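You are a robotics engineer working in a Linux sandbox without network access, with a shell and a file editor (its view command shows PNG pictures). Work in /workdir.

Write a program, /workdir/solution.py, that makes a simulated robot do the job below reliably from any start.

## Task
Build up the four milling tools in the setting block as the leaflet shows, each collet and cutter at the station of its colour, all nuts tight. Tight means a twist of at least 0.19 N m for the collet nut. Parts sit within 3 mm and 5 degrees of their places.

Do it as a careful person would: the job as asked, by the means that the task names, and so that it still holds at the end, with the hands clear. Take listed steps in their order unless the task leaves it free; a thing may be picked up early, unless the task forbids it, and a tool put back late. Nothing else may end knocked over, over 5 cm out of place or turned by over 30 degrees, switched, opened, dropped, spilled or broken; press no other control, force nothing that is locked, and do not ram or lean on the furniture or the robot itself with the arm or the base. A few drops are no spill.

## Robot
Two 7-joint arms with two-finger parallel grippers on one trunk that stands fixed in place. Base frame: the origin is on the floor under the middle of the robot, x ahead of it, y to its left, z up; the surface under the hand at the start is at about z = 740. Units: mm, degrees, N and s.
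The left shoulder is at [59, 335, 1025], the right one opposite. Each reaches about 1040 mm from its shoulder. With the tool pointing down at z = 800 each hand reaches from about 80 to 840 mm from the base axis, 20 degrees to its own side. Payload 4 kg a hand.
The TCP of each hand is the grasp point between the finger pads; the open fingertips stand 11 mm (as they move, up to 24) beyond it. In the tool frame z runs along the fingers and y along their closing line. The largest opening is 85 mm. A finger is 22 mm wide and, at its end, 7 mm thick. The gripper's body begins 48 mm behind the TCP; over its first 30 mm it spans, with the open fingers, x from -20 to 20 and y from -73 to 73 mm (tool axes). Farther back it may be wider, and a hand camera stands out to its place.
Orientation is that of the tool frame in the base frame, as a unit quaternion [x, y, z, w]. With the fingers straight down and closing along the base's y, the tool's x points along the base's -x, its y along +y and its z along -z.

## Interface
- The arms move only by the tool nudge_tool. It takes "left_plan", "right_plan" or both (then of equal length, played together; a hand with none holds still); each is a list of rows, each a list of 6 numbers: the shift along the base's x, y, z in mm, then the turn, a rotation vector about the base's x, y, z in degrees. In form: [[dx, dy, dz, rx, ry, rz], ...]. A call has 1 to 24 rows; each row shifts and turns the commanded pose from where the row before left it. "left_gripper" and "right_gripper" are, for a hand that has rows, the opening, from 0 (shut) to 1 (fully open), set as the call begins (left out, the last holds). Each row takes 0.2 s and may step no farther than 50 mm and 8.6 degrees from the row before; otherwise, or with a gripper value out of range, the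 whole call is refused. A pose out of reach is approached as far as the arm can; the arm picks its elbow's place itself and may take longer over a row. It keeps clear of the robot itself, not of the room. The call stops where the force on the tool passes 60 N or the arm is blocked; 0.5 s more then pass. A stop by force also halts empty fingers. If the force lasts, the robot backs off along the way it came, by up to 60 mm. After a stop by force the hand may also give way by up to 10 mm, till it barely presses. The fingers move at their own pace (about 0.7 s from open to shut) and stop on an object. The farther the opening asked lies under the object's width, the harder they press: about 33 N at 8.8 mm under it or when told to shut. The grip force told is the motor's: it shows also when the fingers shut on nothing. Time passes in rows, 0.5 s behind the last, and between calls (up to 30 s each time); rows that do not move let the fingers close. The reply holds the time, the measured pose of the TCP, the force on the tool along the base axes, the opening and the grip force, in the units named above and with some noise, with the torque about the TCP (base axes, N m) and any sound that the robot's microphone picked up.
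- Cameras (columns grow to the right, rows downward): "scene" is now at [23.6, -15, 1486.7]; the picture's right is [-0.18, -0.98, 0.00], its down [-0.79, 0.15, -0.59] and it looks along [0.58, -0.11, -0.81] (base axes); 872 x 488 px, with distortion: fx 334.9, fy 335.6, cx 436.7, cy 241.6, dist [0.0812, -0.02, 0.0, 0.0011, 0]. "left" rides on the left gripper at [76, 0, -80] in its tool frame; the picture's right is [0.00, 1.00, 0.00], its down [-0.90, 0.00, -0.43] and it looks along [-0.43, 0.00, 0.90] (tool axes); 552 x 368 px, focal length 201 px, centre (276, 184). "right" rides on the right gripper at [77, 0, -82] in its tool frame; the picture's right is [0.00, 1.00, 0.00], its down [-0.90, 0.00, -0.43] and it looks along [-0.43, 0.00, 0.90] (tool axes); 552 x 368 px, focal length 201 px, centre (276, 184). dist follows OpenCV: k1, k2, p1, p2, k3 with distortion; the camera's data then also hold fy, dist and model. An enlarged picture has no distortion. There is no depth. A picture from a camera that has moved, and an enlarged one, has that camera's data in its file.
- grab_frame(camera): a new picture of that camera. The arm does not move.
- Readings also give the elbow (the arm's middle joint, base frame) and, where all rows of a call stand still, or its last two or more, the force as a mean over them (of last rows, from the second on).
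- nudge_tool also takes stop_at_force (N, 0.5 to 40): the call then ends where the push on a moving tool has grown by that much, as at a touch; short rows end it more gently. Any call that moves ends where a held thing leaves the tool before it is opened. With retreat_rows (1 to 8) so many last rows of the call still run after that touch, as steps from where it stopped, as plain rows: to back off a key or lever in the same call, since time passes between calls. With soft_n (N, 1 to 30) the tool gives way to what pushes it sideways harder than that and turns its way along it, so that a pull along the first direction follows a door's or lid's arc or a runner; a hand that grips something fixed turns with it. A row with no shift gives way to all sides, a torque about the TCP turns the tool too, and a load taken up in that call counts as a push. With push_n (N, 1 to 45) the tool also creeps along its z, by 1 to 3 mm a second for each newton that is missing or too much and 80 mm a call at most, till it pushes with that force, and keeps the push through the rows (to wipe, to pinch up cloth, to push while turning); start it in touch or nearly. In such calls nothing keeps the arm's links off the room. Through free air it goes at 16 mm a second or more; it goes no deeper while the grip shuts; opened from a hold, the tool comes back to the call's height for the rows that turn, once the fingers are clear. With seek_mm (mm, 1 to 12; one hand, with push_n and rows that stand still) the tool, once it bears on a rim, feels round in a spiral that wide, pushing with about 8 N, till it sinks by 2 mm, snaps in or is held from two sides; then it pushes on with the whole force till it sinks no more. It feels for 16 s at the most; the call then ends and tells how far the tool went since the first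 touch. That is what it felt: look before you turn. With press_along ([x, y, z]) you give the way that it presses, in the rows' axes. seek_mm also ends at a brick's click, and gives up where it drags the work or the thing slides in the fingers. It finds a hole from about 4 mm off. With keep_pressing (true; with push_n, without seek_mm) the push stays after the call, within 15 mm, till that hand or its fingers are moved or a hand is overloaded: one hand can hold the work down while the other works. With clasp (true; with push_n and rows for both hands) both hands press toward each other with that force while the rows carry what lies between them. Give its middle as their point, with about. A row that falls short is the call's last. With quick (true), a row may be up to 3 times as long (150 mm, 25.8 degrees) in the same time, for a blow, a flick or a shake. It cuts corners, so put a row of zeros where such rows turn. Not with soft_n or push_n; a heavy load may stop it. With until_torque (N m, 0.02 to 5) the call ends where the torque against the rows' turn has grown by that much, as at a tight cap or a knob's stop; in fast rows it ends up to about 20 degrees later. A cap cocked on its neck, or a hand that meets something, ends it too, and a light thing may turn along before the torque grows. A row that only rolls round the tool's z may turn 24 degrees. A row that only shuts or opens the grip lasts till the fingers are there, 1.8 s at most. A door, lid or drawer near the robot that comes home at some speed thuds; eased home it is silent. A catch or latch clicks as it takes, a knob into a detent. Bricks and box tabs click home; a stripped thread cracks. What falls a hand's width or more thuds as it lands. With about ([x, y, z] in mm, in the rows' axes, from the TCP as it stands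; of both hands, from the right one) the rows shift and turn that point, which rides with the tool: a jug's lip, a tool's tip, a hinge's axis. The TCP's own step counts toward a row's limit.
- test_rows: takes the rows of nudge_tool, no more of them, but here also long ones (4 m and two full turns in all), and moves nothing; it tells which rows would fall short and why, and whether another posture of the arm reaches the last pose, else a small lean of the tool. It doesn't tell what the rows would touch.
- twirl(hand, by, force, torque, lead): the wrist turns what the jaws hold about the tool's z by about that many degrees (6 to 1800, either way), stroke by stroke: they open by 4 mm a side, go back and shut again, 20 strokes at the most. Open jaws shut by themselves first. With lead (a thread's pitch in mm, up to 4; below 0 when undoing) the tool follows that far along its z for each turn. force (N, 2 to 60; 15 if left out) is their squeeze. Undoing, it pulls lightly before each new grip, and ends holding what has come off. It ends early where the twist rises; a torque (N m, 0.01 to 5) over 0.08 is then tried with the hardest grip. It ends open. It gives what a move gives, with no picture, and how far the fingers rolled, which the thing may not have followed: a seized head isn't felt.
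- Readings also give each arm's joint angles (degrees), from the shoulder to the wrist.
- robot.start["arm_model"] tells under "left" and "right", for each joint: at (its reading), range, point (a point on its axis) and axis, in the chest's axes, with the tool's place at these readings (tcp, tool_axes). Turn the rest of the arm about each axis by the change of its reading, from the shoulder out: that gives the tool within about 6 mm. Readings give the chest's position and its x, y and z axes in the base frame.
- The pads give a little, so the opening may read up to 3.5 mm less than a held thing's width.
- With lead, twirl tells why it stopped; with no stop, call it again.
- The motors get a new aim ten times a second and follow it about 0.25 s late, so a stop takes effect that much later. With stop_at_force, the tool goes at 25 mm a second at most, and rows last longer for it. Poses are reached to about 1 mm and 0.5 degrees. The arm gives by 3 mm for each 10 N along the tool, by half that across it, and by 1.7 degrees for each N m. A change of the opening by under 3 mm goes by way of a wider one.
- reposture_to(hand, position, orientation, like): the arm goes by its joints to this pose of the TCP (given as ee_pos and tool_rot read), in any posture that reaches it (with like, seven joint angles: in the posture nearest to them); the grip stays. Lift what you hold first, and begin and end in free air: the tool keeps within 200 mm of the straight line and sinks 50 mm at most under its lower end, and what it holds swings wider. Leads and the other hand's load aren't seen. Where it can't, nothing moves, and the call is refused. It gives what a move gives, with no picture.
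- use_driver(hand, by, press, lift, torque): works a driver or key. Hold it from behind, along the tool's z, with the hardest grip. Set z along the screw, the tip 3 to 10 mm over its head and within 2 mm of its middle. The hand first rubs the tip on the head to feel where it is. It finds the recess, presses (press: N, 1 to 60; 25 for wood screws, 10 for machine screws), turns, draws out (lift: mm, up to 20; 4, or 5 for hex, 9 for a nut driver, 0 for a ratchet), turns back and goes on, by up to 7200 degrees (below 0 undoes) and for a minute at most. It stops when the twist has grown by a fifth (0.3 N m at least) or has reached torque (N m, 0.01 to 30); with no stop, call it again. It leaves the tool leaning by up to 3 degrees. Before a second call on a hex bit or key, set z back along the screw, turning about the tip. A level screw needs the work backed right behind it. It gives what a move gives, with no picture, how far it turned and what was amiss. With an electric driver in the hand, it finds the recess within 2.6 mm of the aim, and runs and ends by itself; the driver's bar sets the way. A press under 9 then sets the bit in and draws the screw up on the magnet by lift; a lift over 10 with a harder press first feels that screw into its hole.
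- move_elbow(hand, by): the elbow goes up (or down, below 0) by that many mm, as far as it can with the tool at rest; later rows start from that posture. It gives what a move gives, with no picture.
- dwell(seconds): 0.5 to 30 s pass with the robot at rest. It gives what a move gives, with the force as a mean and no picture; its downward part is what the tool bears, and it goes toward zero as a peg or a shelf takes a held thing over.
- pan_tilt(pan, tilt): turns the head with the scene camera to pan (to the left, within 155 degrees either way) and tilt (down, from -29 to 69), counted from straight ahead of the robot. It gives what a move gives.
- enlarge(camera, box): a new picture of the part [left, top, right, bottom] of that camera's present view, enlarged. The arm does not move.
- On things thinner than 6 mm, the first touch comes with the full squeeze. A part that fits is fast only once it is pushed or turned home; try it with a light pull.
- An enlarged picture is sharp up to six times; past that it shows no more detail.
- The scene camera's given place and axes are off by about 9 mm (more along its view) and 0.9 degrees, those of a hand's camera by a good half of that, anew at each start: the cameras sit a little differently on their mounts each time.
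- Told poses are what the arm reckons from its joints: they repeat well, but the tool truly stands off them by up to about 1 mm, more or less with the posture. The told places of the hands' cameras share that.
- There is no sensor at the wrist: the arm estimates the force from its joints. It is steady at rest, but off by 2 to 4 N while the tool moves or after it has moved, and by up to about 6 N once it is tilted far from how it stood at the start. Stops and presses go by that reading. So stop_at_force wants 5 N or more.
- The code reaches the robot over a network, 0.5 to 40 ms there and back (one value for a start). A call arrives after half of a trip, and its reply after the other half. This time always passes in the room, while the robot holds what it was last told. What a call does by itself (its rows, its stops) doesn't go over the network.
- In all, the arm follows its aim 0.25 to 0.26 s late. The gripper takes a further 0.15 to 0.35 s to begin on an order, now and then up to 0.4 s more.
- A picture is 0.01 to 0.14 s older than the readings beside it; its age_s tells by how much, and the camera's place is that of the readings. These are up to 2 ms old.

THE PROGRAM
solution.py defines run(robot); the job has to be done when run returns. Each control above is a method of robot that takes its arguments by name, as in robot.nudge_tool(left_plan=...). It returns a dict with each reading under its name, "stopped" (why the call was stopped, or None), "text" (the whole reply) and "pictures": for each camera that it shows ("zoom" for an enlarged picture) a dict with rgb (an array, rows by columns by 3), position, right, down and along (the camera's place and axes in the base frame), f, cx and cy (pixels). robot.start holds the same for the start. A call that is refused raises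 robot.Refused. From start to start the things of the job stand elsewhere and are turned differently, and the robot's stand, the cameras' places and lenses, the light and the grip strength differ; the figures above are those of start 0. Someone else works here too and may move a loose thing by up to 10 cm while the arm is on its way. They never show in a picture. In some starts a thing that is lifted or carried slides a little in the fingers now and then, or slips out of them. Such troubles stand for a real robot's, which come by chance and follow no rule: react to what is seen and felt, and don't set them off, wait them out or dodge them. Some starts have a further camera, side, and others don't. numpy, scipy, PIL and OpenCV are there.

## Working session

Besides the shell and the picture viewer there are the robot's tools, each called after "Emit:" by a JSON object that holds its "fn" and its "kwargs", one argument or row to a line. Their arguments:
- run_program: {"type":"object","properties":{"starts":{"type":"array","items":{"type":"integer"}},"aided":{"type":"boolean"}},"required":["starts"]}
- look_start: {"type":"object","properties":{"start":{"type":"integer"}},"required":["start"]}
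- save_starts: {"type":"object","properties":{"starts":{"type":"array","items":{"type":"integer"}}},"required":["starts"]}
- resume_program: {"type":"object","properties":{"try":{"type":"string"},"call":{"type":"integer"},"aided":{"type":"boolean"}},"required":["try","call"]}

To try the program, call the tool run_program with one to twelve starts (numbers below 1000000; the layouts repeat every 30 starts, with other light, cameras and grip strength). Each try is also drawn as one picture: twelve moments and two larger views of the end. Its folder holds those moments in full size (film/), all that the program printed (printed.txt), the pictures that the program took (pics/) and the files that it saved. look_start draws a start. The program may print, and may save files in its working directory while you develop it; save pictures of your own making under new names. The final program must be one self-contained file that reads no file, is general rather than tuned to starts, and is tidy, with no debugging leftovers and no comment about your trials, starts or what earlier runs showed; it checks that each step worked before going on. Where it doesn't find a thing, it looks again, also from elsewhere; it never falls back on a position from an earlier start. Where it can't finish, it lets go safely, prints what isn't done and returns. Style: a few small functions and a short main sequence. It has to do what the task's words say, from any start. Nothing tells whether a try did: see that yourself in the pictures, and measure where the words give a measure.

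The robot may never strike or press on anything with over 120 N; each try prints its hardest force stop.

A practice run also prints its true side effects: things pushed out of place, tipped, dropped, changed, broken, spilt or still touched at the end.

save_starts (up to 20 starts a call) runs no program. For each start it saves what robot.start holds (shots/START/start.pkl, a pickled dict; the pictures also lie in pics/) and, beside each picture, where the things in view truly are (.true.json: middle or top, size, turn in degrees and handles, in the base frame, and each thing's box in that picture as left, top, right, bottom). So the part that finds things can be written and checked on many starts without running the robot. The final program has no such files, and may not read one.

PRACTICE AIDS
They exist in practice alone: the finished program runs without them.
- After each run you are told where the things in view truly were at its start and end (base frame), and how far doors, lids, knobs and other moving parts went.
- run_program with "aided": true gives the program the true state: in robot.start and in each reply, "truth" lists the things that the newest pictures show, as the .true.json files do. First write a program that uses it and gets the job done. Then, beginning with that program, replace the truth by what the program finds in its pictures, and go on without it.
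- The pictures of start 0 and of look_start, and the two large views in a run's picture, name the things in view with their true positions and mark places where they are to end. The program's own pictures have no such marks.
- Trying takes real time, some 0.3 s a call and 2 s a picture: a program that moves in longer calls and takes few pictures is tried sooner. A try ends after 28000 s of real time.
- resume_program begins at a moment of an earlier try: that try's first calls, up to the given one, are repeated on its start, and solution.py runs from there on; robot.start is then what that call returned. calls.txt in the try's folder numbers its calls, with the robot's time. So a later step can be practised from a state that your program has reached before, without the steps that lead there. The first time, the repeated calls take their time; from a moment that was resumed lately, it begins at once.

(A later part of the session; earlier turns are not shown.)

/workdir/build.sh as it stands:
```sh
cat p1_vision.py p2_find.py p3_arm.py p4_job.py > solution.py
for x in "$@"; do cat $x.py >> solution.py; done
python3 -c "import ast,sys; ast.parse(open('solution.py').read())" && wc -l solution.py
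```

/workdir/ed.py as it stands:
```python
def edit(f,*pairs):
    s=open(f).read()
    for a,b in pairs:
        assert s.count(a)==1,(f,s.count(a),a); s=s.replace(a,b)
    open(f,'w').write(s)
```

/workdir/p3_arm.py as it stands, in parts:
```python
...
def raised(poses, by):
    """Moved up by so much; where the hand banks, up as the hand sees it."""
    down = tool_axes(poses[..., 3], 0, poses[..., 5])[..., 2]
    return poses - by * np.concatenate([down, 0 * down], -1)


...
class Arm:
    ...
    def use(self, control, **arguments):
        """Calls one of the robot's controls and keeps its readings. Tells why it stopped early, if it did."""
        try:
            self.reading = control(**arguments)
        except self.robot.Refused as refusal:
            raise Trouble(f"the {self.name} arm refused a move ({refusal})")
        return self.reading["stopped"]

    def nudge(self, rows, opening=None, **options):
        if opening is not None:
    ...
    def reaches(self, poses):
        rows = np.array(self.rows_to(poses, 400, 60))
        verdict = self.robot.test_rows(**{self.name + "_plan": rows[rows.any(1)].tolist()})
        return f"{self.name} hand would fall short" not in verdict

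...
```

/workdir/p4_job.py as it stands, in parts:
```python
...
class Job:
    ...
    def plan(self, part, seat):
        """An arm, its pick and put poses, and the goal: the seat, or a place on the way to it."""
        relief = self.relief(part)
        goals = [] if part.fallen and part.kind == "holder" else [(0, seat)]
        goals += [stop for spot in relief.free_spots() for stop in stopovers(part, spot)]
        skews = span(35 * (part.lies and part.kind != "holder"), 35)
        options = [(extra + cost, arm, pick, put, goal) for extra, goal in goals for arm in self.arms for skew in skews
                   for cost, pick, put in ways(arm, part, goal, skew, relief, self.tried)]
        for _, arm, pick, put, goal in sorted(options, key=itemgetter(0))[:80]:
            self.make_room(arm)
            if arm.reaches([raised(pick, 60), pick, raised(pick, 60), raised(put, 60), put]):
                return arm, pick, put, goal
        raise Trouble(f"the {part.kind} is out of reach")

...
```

```bash
cd /workdir && python3 - <<'EOF'
from ed import edit
edit('p3_arm.py',
('''        return self.reading["stopped"]

    def nudge''','''        return self.reading["stopped"] or ("out of reach" if "out of reach" in self.reading["text"] else None)

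    def nudge'''))
edit('p4_job.py',
('''            if arm.reaches([raised(pick, 60), pick, raised(pick, 60), raised(put, 60), put]):
''','''            if arm.reaches([raised(pick, 60), pick, *np.linspace(raised(pick, 90), raised(put, 90), 8), put]):
'''))
EOF
grep -n "text" mock.py | head; grep -h -A2 "out of reach, appr" runs/019_*/log.txt runs/017_*/log.txt | sed 's/  */ /g; s/approached as far as the arm can//' | cut -c1-200 | head -30; grep -c ". test" runs/019_*/log.txt
```

```text
9:    def out(s,**k): return {**s.r,'stopped':None,'text':'',**k}
[138 215] . nudge r 24 [174.1 39. 87.7] -> [295.2 161.2 866.4] F [-2. -0.7 -6.1] w 52.0 J [ 60 72 -8 23 3 117 13] ['right hand out of reach, : row 14 (row 14: joint 6 at its end (1 is at the shoulder)
[139 218] . nudge r 9 [ 43.5 9.8 -56.6] -> [339. 171.3 809.7] F [-1.4 -2.4 -5.7] w 52.0 J [ 67 73 5 29 6 104 47] 
[140 220] . nudge r 8 [0. 0. 0.] -> [339. 171. 809.5] F [-2.4 -1.9 -5.1] w 52.0 J [ 67 73 5 29 6 104 47] 
--
[97 108] . nudge l 5 [0. 0. 0.] -> [893.4 147.5 867.1] F [-1. -0.4 -3.5] w 30.5 J [ 12 79 15 2 -15 74 1] ['left hand out of reach, : row 3 (row 3: joint 4 at its end (1 is at the shoulder); short by 1
[98 109] . nudge l 1 [0. 0. 0.] {'left_gripper': 0.6} -> [897.4 146.7 890.8] F [-0.5 -0.4 0.5] w 51.2 J [ 12 77 14 2 -15 73 1] 
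[99 110] . nudge l 1 [0. 0. 0.] {'left_gripper': 0.0} -> [896.2 147.1 886.2] F [-1.2 -0.5 0.7] w 0.0 J [ 12 77 15 2 -15 74 1] 
--
[100 112] . nudge l 24 [-446.2 452.9 154.3] -> [894.3 147.8 905.1] F [-0.2 0. -0.7] w 0.0 J [ 12 76 19 2 -20 75 1] ['left hand out of reach, : row 1 (row 1: joint 4 at its end (1 is at the shoulder); 
[101 114] . nudge l 3 [ 0. 0. -40.5] -> [893.5 147.3 865.3] F [-1.4 -0.3 0.6] w 0.0 J [ 14 73 19 17 -20 64 4] 
[102 118] . repos l 1 [0 0 0] {'position': [450, 600, 1000]} -> [ 449.9 600.1 1000.3] F [ 1.2 -0.2 0.5] w 0.0 J [-42 17 -1 97 -11 54 46] 
--
[167 263] . nudge l 7 [0. 0. 0.] -> [856.6 56.7 899. ] F [-1.3 -0.3 -4.7] w 30.5 J [ 20 76 13 2 -10 77 -7] ['left hand out of reach, : row 5 (row 5: joint 4 at its end (1 is at the shoulder); short by
[168 265] . nudge l 1 [0. 0. 0.] {'left_gripper': 0.59} -> [857.5 56.4 902.3] F [-1.6 -1.1 -0.8] w 50.1 J [ 20 76 13 1 -10 78 -7] 
[169 266] . nudge l 1 [0. 0. 0.] {'left_gripper': 0.0} -> [857.5 56.4 901.8] F [-1.5 -0.6 -0.9] w 0.0 J [ 20 76 13 1 -10 78 -7] 
--
[170 268] . nudge l 24 [-392.5 504.8 138.7] -> [856.2 57.4 914.7] F [ 0. -0.6 -1.2] w 0.0 J [ 20 75 14 2 -11 78 -7] ['left hand out of reach, : row 1 (row 1: joint 4 at its end (1 is at the shoulder);
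[171 270] . nudge l 4 [-15. 38.8 -40.5] -> [841.1 95.5 873.4] F [-1.6 0.8 -0.3] w 0.0 J [ 20 64 13 33 -11 58 -2] 
[172 273] . repos l 1 [0 0 0] {'position': [450, 600, 1000]} -> [ 449.3 600. 1000.7] F [-0.9 -0.4 0.7] w 0.0 J [-42 17 -1 97 -12 55 47] 
--
[658 989] . nudge r 4 [0. 0. 0.] -> [ 762.4 -520.4 874.3] F [-0.4 0.9 0.1] w 12.0 J [-14 76 38 2 -38 100 22] ['right hand out of reach, : row 3 (row 3: joint 4 at its end (1 is at the shoulder); short
[659 990] . nudge r 1 [0. 0. 0.] {'right_gripper': 0.38} -> [ 762.4 -520.3 874.5] F [-0.5 -0.8 0.7] w 32.0 J [-14 76 38 2 -38 100 22] 
[660 992] . nudge r 1 [0. 0. 0.] {'right_gripper': 0.0} -> [ 762.4 -520.3 874.5] F [-0.7 -0.3 1.1] w 0.0 J [-14 76 38 2 -38 100 22] 
--
[93 98] . nudge l 6 [-2.3 0.5 -9.5] -> [822.6 112.2 887.2] F [-0.2 -0.2 -5.1] w 31.5 J [ 15 76 -17 1 16 87 4] ['left hand out of reach, : row 3 (row 3: joint 4 at its end (1 is at the shoulder); short
[94 100] . nudge l 1 [0. 0. 0.] {'left_gripper': 0.61} -> [822.6 112. 888.7] F [ 0.1 -0.3 0.3] w 51.2 J [ 15 76 -17 1 16 87 4] 
[95 101] . nudge l 1 [0. 0. 0.] {'left_gripper': 0.0} -> [822.6 112. 888.7] F [-0.1 -0.2 0.4] w 0.0 J [ 15 76 -17 1 16 87 4] 
--
[96 102] . nudge l 23 [-372.6 488. 112.2] -> [820.8 112.2 899.7] F [ 0.3 0.5 -1.2] w 0.0 J [ 15 76 -17 1 16 88 4] ['left hand out of reach, : row 1 (row 1: joint 4 at its end (1 is at the shoulder); s
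[97 107] . repos l 1 [0 0 0] {'position': [450, 600, 1000]} -> [ 449.5 600. 1000.2] F [-0.7 0.6 -1.2] w 0.0 J [-42 17 -2 96 -11 55 46] 
runs/019_start10/log.txt:0
runs/019_start106/log.txt:0
runs/019_start107/log.txt:0
runs/019_start108/log.txt:0
runs/019_start109/log.txt:0
runs/019_start13/log.txt:0
runs/019_start3/log.txt:25
runs/019_start8/log.txt:0
runs/019_start9/log.txt:0
```

View /workdir/runs/019_start13/film.png

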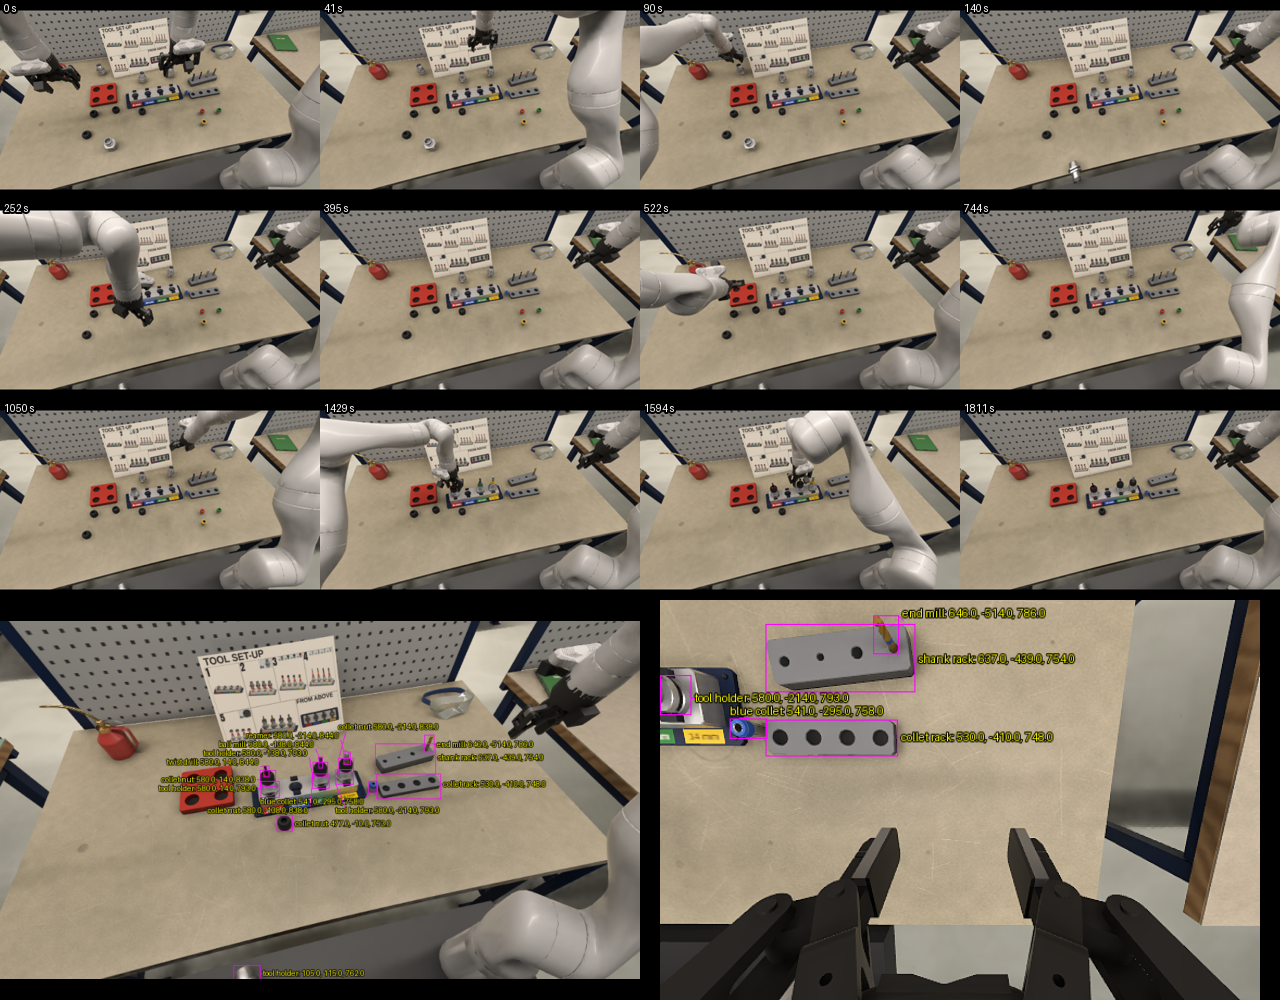

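```bash
cd /workdir && bash build.sh dbg; timeout 500 python3 mock.py 2 2>&1 | tail -15; wc -l p*.py solution.py
```

```text
1507 solution.py
198 calls 1459 rows
   513 p1_vision.py
   130 p2_find.py
   278 p3_arm.py
   500 p4_job.py
  1507 solution.py
  2928 total
```

```bash
cd /workdir && cat p3_arm.py
```

```text
# ---------------------------------------------------------------- the arms
# A pose is [x, y, z, yaw, tilt, bank]. The fingers point down, swung by tilt toward the heading yaw, which is
# also the camera's side. Their closing line is level, unless bank rolls the hand about that heading.

STILL = [[0.0] * 6]
THREAD, TIGHT = 1.5, 0.35       # the nuts' pitch, and the twist (N m) that they are given
SLIDE = 22.0                    # room for a part that slides down in the fingers
HOME_JOINTS = [-20, 25, 0, 90, 0, 55, 20]


def tool_axes(yaw, tilt, bank=0):
    angles = np.stack(np.broadcast_arrays(yaw, bank, np.negative(tilt)), -1)
    return Rotation.from_euler("ZXY", angles, degrees=True).as_matrix() * [1, -1, -1]


def raised(poses, by):
    """Moved up by so much; where the hand banks, up as the hand sees it."""
    down = tool_axes(poses[..., 3], 0, poses[..., 5])[..., 2]
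    return poses - by * np.concatenate([down, 0 * down], -1)


def viewpoint(x, y, yaw, tilt):
    return np.array([x, y, min(1000, 1020 - 1.3 * tilt), yaw, tilt, 0])


def lean(axis, yaw):
    """The tilt at which a hand with this yaw would point straight down the axis."""
    yaw = np.radians(yaw)
    return np.degrees(np.arctan2(-axis[0] * np.cos(yaw) - axis[1] * np.sin(yaw), axis[2]))


class Arm:
    def __init__(self, robot, name):
        self.robot, self.name, self.side = robot, name, 1 if name == "left" else -1
        self.shoulder = np.array([59.0, 335 * self.side, 1025])
        self.home = viewpoint(450, 600 * self.side, 0, 15)
        self.reading = robot.start
        self.lag = np.zeros(3)  # how far the hand has fallen short of its commanded place
        self.mount, self.bench_colour = np.zeros(6), np.ones(3)
        self.load = None        # the part in the fingers, in the tool frame
        self.first_load = self.load_looks = None        # how that part sat, and how it looked, when it was gripped
        self.lens = View(robot.start["pictures"][name], self.mount, self.bench_colour)
        self.lens.eye, self.lens.axes = (self.lens.eye - self.place) @ self.axes, self.axes.T @ self.lens.axes

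    def read(self, what):
        return np.array(self.reading[f"{self.name}_{what}"], float)

    @property
    def place(self):
        return self.read("ee_pos")

    @property
    def axes(self):
        return Rotation.from_quat(self.read("tool_rot")).as_matrix()

    @property
    def width(self):
        return float(self.read("grip_width"))

    @property
    def pose(self):
        yaw, bank, tilt = Rotation.from_matrix(self.axes * [1, -1, -1]).as_euler("ZXY", degrees=True) * [1, 1, -1]
        roughly = heading(self.place - self.shoulder) - self.side * (self.read("joint angles")[6] + 20) * (tilt < 60)
        return np.r_[self.place, roughly + wrap(yaw - roughly), tilt, round(bank, -1)]

    @property
    def wound_up(self):
        """Whether the arm has drifted into a posture that leaves its joints little room."""
        joints = self.read("joint angles")
        return joints[1] < 0 or abs(joints[[0, 2, 4]]).max() > 90

    def strain(self, poses):
        """How awkward these poses are for the arm; about 10 at its limits."""
        way = tool_axes(*poses[:, 3:].T)[:, :, 2]
        wrist = poses[:, :3] - 310 * way - self.shoulder
        reach = np.linalg.norm(wrist, axis=1)
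        inward = -(way * wrist)[:, :2].sum(1) / np.hypot(*wrist[:, :2].T)
        roll = poses[:, 3] - heading(wrist) + 20 * self.side
        return ((np.maximum(reach - 660, 0) / 30) ** 3 + (np.maximum(330 - reach, 0) / 30) ** 3
                + (np.maximum(200 - wrist[:, 0], 0) / 60) ** 2 + (np.maximum(inward, 0) / 0.2) ** 3
                + (roll / 200) ** 2 + (roll / 125) ** 8)

    # -- moving

    def use(self, control, **arguments):
        """Calls one of the robot's controls and keeps its readings. Tells why it stopped early, if it did."""
        try:
            self.reading = control(**arguments)
        except self.robot.Refused as refusal:
            raise Trouble(f"the {self.name} arm refused a move ({refusal})")
        return self.reading["stopped"] or ("out of reach" if "out of reach" in self.reading["text"] else None)

    def nudge(self, rows, opening=None, **options):
        if opening is not None:
            options[self.name + "_gripper"] = float(np.clip(opening / 85, 0, 1))
        aim = self.place + self.lag + np.sum(rows, 0)[:3]
        for first in range(0, len(rows), 24):
            options[self.name + "_plan"] = np.array(rows[first:first + 24], float).tolist()
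            stopped = self.use(self.robot.nudge_tool, **options)
            if stopped:
                break
        short = np.linalg.norm(aim - self.place) > 8 and not stopped and "push_n" not in options
        self.lag = (aim - self.place) * short
        if self.load and self.width < self.load.width / 2:
            lost, self.load = self.load, None
            raise Trouble(f"the {lost.kind} slipped out of the fingers")
        return stopped

    def rows_to(self, poses, step=42.0, swing=7.0):
        rows, place, axes = [], self.place + self.lag, self.axes
        start = np.r_[place, self.pose[3:]]
        for end in poses:
            count = int(max(np.linalg.norm((end - start)[:3]) / step, np.linalg.norm((end - start)[3:]) / swing)) + 1
            for pose in np.linspace(start, end, count + 1)[1:]:
                rows.append(np.r_[pose[:3] - place, rotvec(tool_axes(*pose[3:]) @ axes.T)])
                place, axes = pose[:3], tool_axes(*pose[3:])
            rows, start = rows + STILL, end
        return rows

    def reaches(self, poses):
        rows = np.array(self.rows_to(poses, 400, 60))
        verdict = self.robot.test_rows(**{self.name + "_plan": rows[rows.any(1)].tolist()})
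        return f"{self.name} hand would fall short" not in verdict

    def move(self, *poses, opening=None):
        stopped = self.nudge(self.rows_to(poses), opening)
        if self.lag.any():
            stopped = self.nudge(STILL * 8)
        if stopped or np.linalg.norm(self.place - poses[-1][:3]) > 12:
            raise Trouble(f"the {self.name} arm did not get to its place ({stopped})")

    def settle(self, target, within, point=np.zeros(3)):
        """Corrects the small misses of the arm, until this point of the tool frame is over the target."""
        for _ in range(4):
            miss = target - self.place - self.axes @ point
            if np.hypot(*miss[:2]) < within and abs(miss[2]) < 1.5:
                break
            self.nudge([np.r_[0.7 * miss, 0, 0, 0]])

    def lower(self, by, step=4.0, force=9):
        """Goes down gently; tells whether something was touched on the way."""
        count = int(max(by, 0) / step) + 1
        return bool(self.nudge([raised(self.pose, -by / count) - self.pose] * count, stop_at_force=force))

    def grip(self, opening):
        self.nudge(STILL, opening)

    def let_go(self):
        self.load = None
        self.grip(self.width + 12)

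    def give_up_load(self):
        """Lowers whatever the hand still holds until it rests on something, and lets go."""
        if self.load:
            drop, self.load = self.held.hull[:, 2].min() - BENCH + SLIDE, None
            self.lower(drop)
            self.let_go()
            self.nudge([[0, 0, 30, 0, 0, 0]] * 2)

    def screw(self):
        """Turns what is between the fingers clockwise. Tells how many turns it made, and whether it became tight."""
        turns = 0
        for _ in range(5):
            stopped = self.use(self.robot.twirl, hand=self.name, by=1800, lead=THREAD, torque=TIGHT)
            turns += float(self.reading["fingers rolled"]) / 360
            if stopped:
                break
        return turns, "torque" in (stopped or "")

    def unwind(self, pose):
        """Goes to the pose by the joints, in the arm's usual posture."""
        orientation = Rotation.from_matrix(tool_axes(*pose[3:])).as_quat().tolist()
        try:
            self.use(self.robot.reposture_to, hand=self.name, position=pose[:3].tolist(), orientation=orientation,
                     like=HOME_JOINTS)
            self.lag = np.zeros(3)
        except Trouble:
            self.nudge(self.rows_to([pose]))

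    # -- the part in the fingers

    def take_on(self, part):
        place, axes = (part.place - self.place) @ self.axes, self.axes.T @ part.axes
        self.load = replace(part, place=place, axes=axes, sunk=-np.inf)

    def note_grip(self, part):
        """Notes how the part sits, and how it looks, now that the fingers have centred and squared it."""
        self.take_on(part)
        axis, spot = self.load.axes[:, 2], self.load.held_spot
        normal = np.cross(axis, axis * [1, 0, 1])
        square = turn(np.degrees(abs(np.arcsin(axis[1]))) * normal / (np.linalg.norm(normal) + 1e-9))
        self.first_load = self.load = self.load.carried(spot * [0, -1, 0], square, spot)
        self.load_looks = looks(replace(self.held, sunk=part.sunk), self.look_at([self.held], 22))

    def in_base(self, load):
        return replace(load, place=self.place + self.axes @ load.place, axes=self.axes @ load.axes)

    @property
    def held(self):
        return self.in_base(self.load)

    def check_load(self):
        """Measures how the part sits in the fingers: it may have slid down or, failing that, swung."""
        first = self.in_base(self.first_load)
        view, frame = self.look_at([first], 22), turn_z(self.pose[3])

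        def best(swings, play):
            shifts = grid(span(play, 0.75), span(0.5, 0.5), span(1, 1)) @ frame.T
            guesses = [first.carried(-slide * UP, turn(swing * self.axes[:, 1]), first.held_spot)
                       for swing in swings for slide in range(0, 27, 3)]
            return max((recognise(guess, self.load_looks, view, shifts) for guess in guesses), key=itemgetter(0))

        score, guess = best([0], 0.75)
        if score < 0.8:
            swung_score, swung = best(span(45, 3), 10)
            guess = swung if swung_score > score + 0.3 else guess
        [seen], quality = measure([guess], [view], (1.5, 0, 1.5), [1, 0.3, 1, 0.3, 1, 4], (), first.twist(8), frame)
        self.take_on(seen if quality > 0.25 else guess)

    def pose_for(self, goal, yaw):
        """The pose, near this yaw, that brings the held part to the goal."""
        axis = self.load.axes[:, 2]
        tilt = wrap(np.degrees(np.arctan2(axis[0], -axis[2])) + lean(goal.axes[:, 2], yaw))
        if goal.keyed:
            yaw += wrap(heading(goal.axes[:, 0]) - heading(tool_axes(yaw, tilt) @ self.load.axes[:, 0]), 180)
        return np.r_[goal.place - tool_axes(yaw, tilt) @ self.load.place, yaw, tilt, 0]

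    # -- looking

    def picture(self, box, masked=True):
        picture = self.robot.enlarge(camera=self.name, box=[int(side) for side in box])["pictures"]["zoom"]
        fingers = [corners @ self.axes.T + self.place for corners in finger_boxes(self.width)]
        return View(picture, self.mount, self.bench_colour, fingers if masked else ())

    def close_up(self, points, margin, masked=True):
        """An enlarged view of these points and so many mm around them."""
        local = (points - self.place) @ self.axes
        at, size = self.lens.pixel(local), np.array(self.lens.rgb.shape[1::-1])
        zoom = ((np.ptp(at, axis=0) + 2 * margin * self.lens.scale(local)) / size).max()
        half = size * np.clip(zoom, 1 / 6, 1) / 2
        middle = np.clip((at.min(0) + at.max(0)) / 2, half, size - half)
        return self.picture([*(middle - half), *(middle + half)], masked)

    def look_at(self, things, margin=10):
        return self.close_up(np.vstack([thing.hull for thing in things]), margin)

    def viewpoints(self, place):
        """Two poses from which the camera sees the bench around this place: from above, and at a slant."""
        distance, way = apart(place, self.shoulder), heading(place - self.shoulder)
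        outs = np.clip(distance - np.array([80, 220]), [400, 490], 660)
        tilts = np.clip((distance - outs - 15) / 4.3, 0, 48)
        return [viewpoint(*(self.shoulder + turn_z(way + aside) @ [out, 0, 0])[:2], way, tilt)
                for aside, out, tilt in zip((-7, 7), outs, tilts)]

    def scan(self):
        """A wide view, and enlarged views of its part that the fingers leave free."""
        size = np.tile(self.lens.rgb.shape[1::-1], 2)
        wide = self.picture(size * [0, 0, 1, 1])
        spots = grid(span(220, 8) + 540, span(500, 8) - 130, [BENCH])
        colours = wide.sample(wide.rgb, spots[wide.shows(spots)])
        wide.bench_colour = self.bench_colour = np.float32(np.median(colours, axis=0))
        return wide, [self.picture(size * [u, v, u + 0.42, v + 0.42]) for u in (0.12, 0.46) for v in (0.02, 0.24)]

    def calibrate(self):
        """Finds how the camera sits on its mount, from the pads of the open fingers."""
        for x in (550, 620, 480):
            self.move(np.array([x, 300 * self.side, 1000, 0, 25, 0]), opening=85)
            pads = moved(pad_edges(), self.place, self.axes)[:, :3]
            views = [self.close_up(pad, 9, masked=False) for pad in np.split(pads, 2)]
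            mount, quality = mount_error(views, self.place, self.axes)
            if quality > 0.15:
                self.mount = mount
                self.lens.eye = self.lens.eye + self.lens.axes @ mount[:3]
                self.lens.axes = self.lens.axes @ turn(mount[3:])
                return
        raise Trouble(f"the {self.name} camera does not show its fingers")
```

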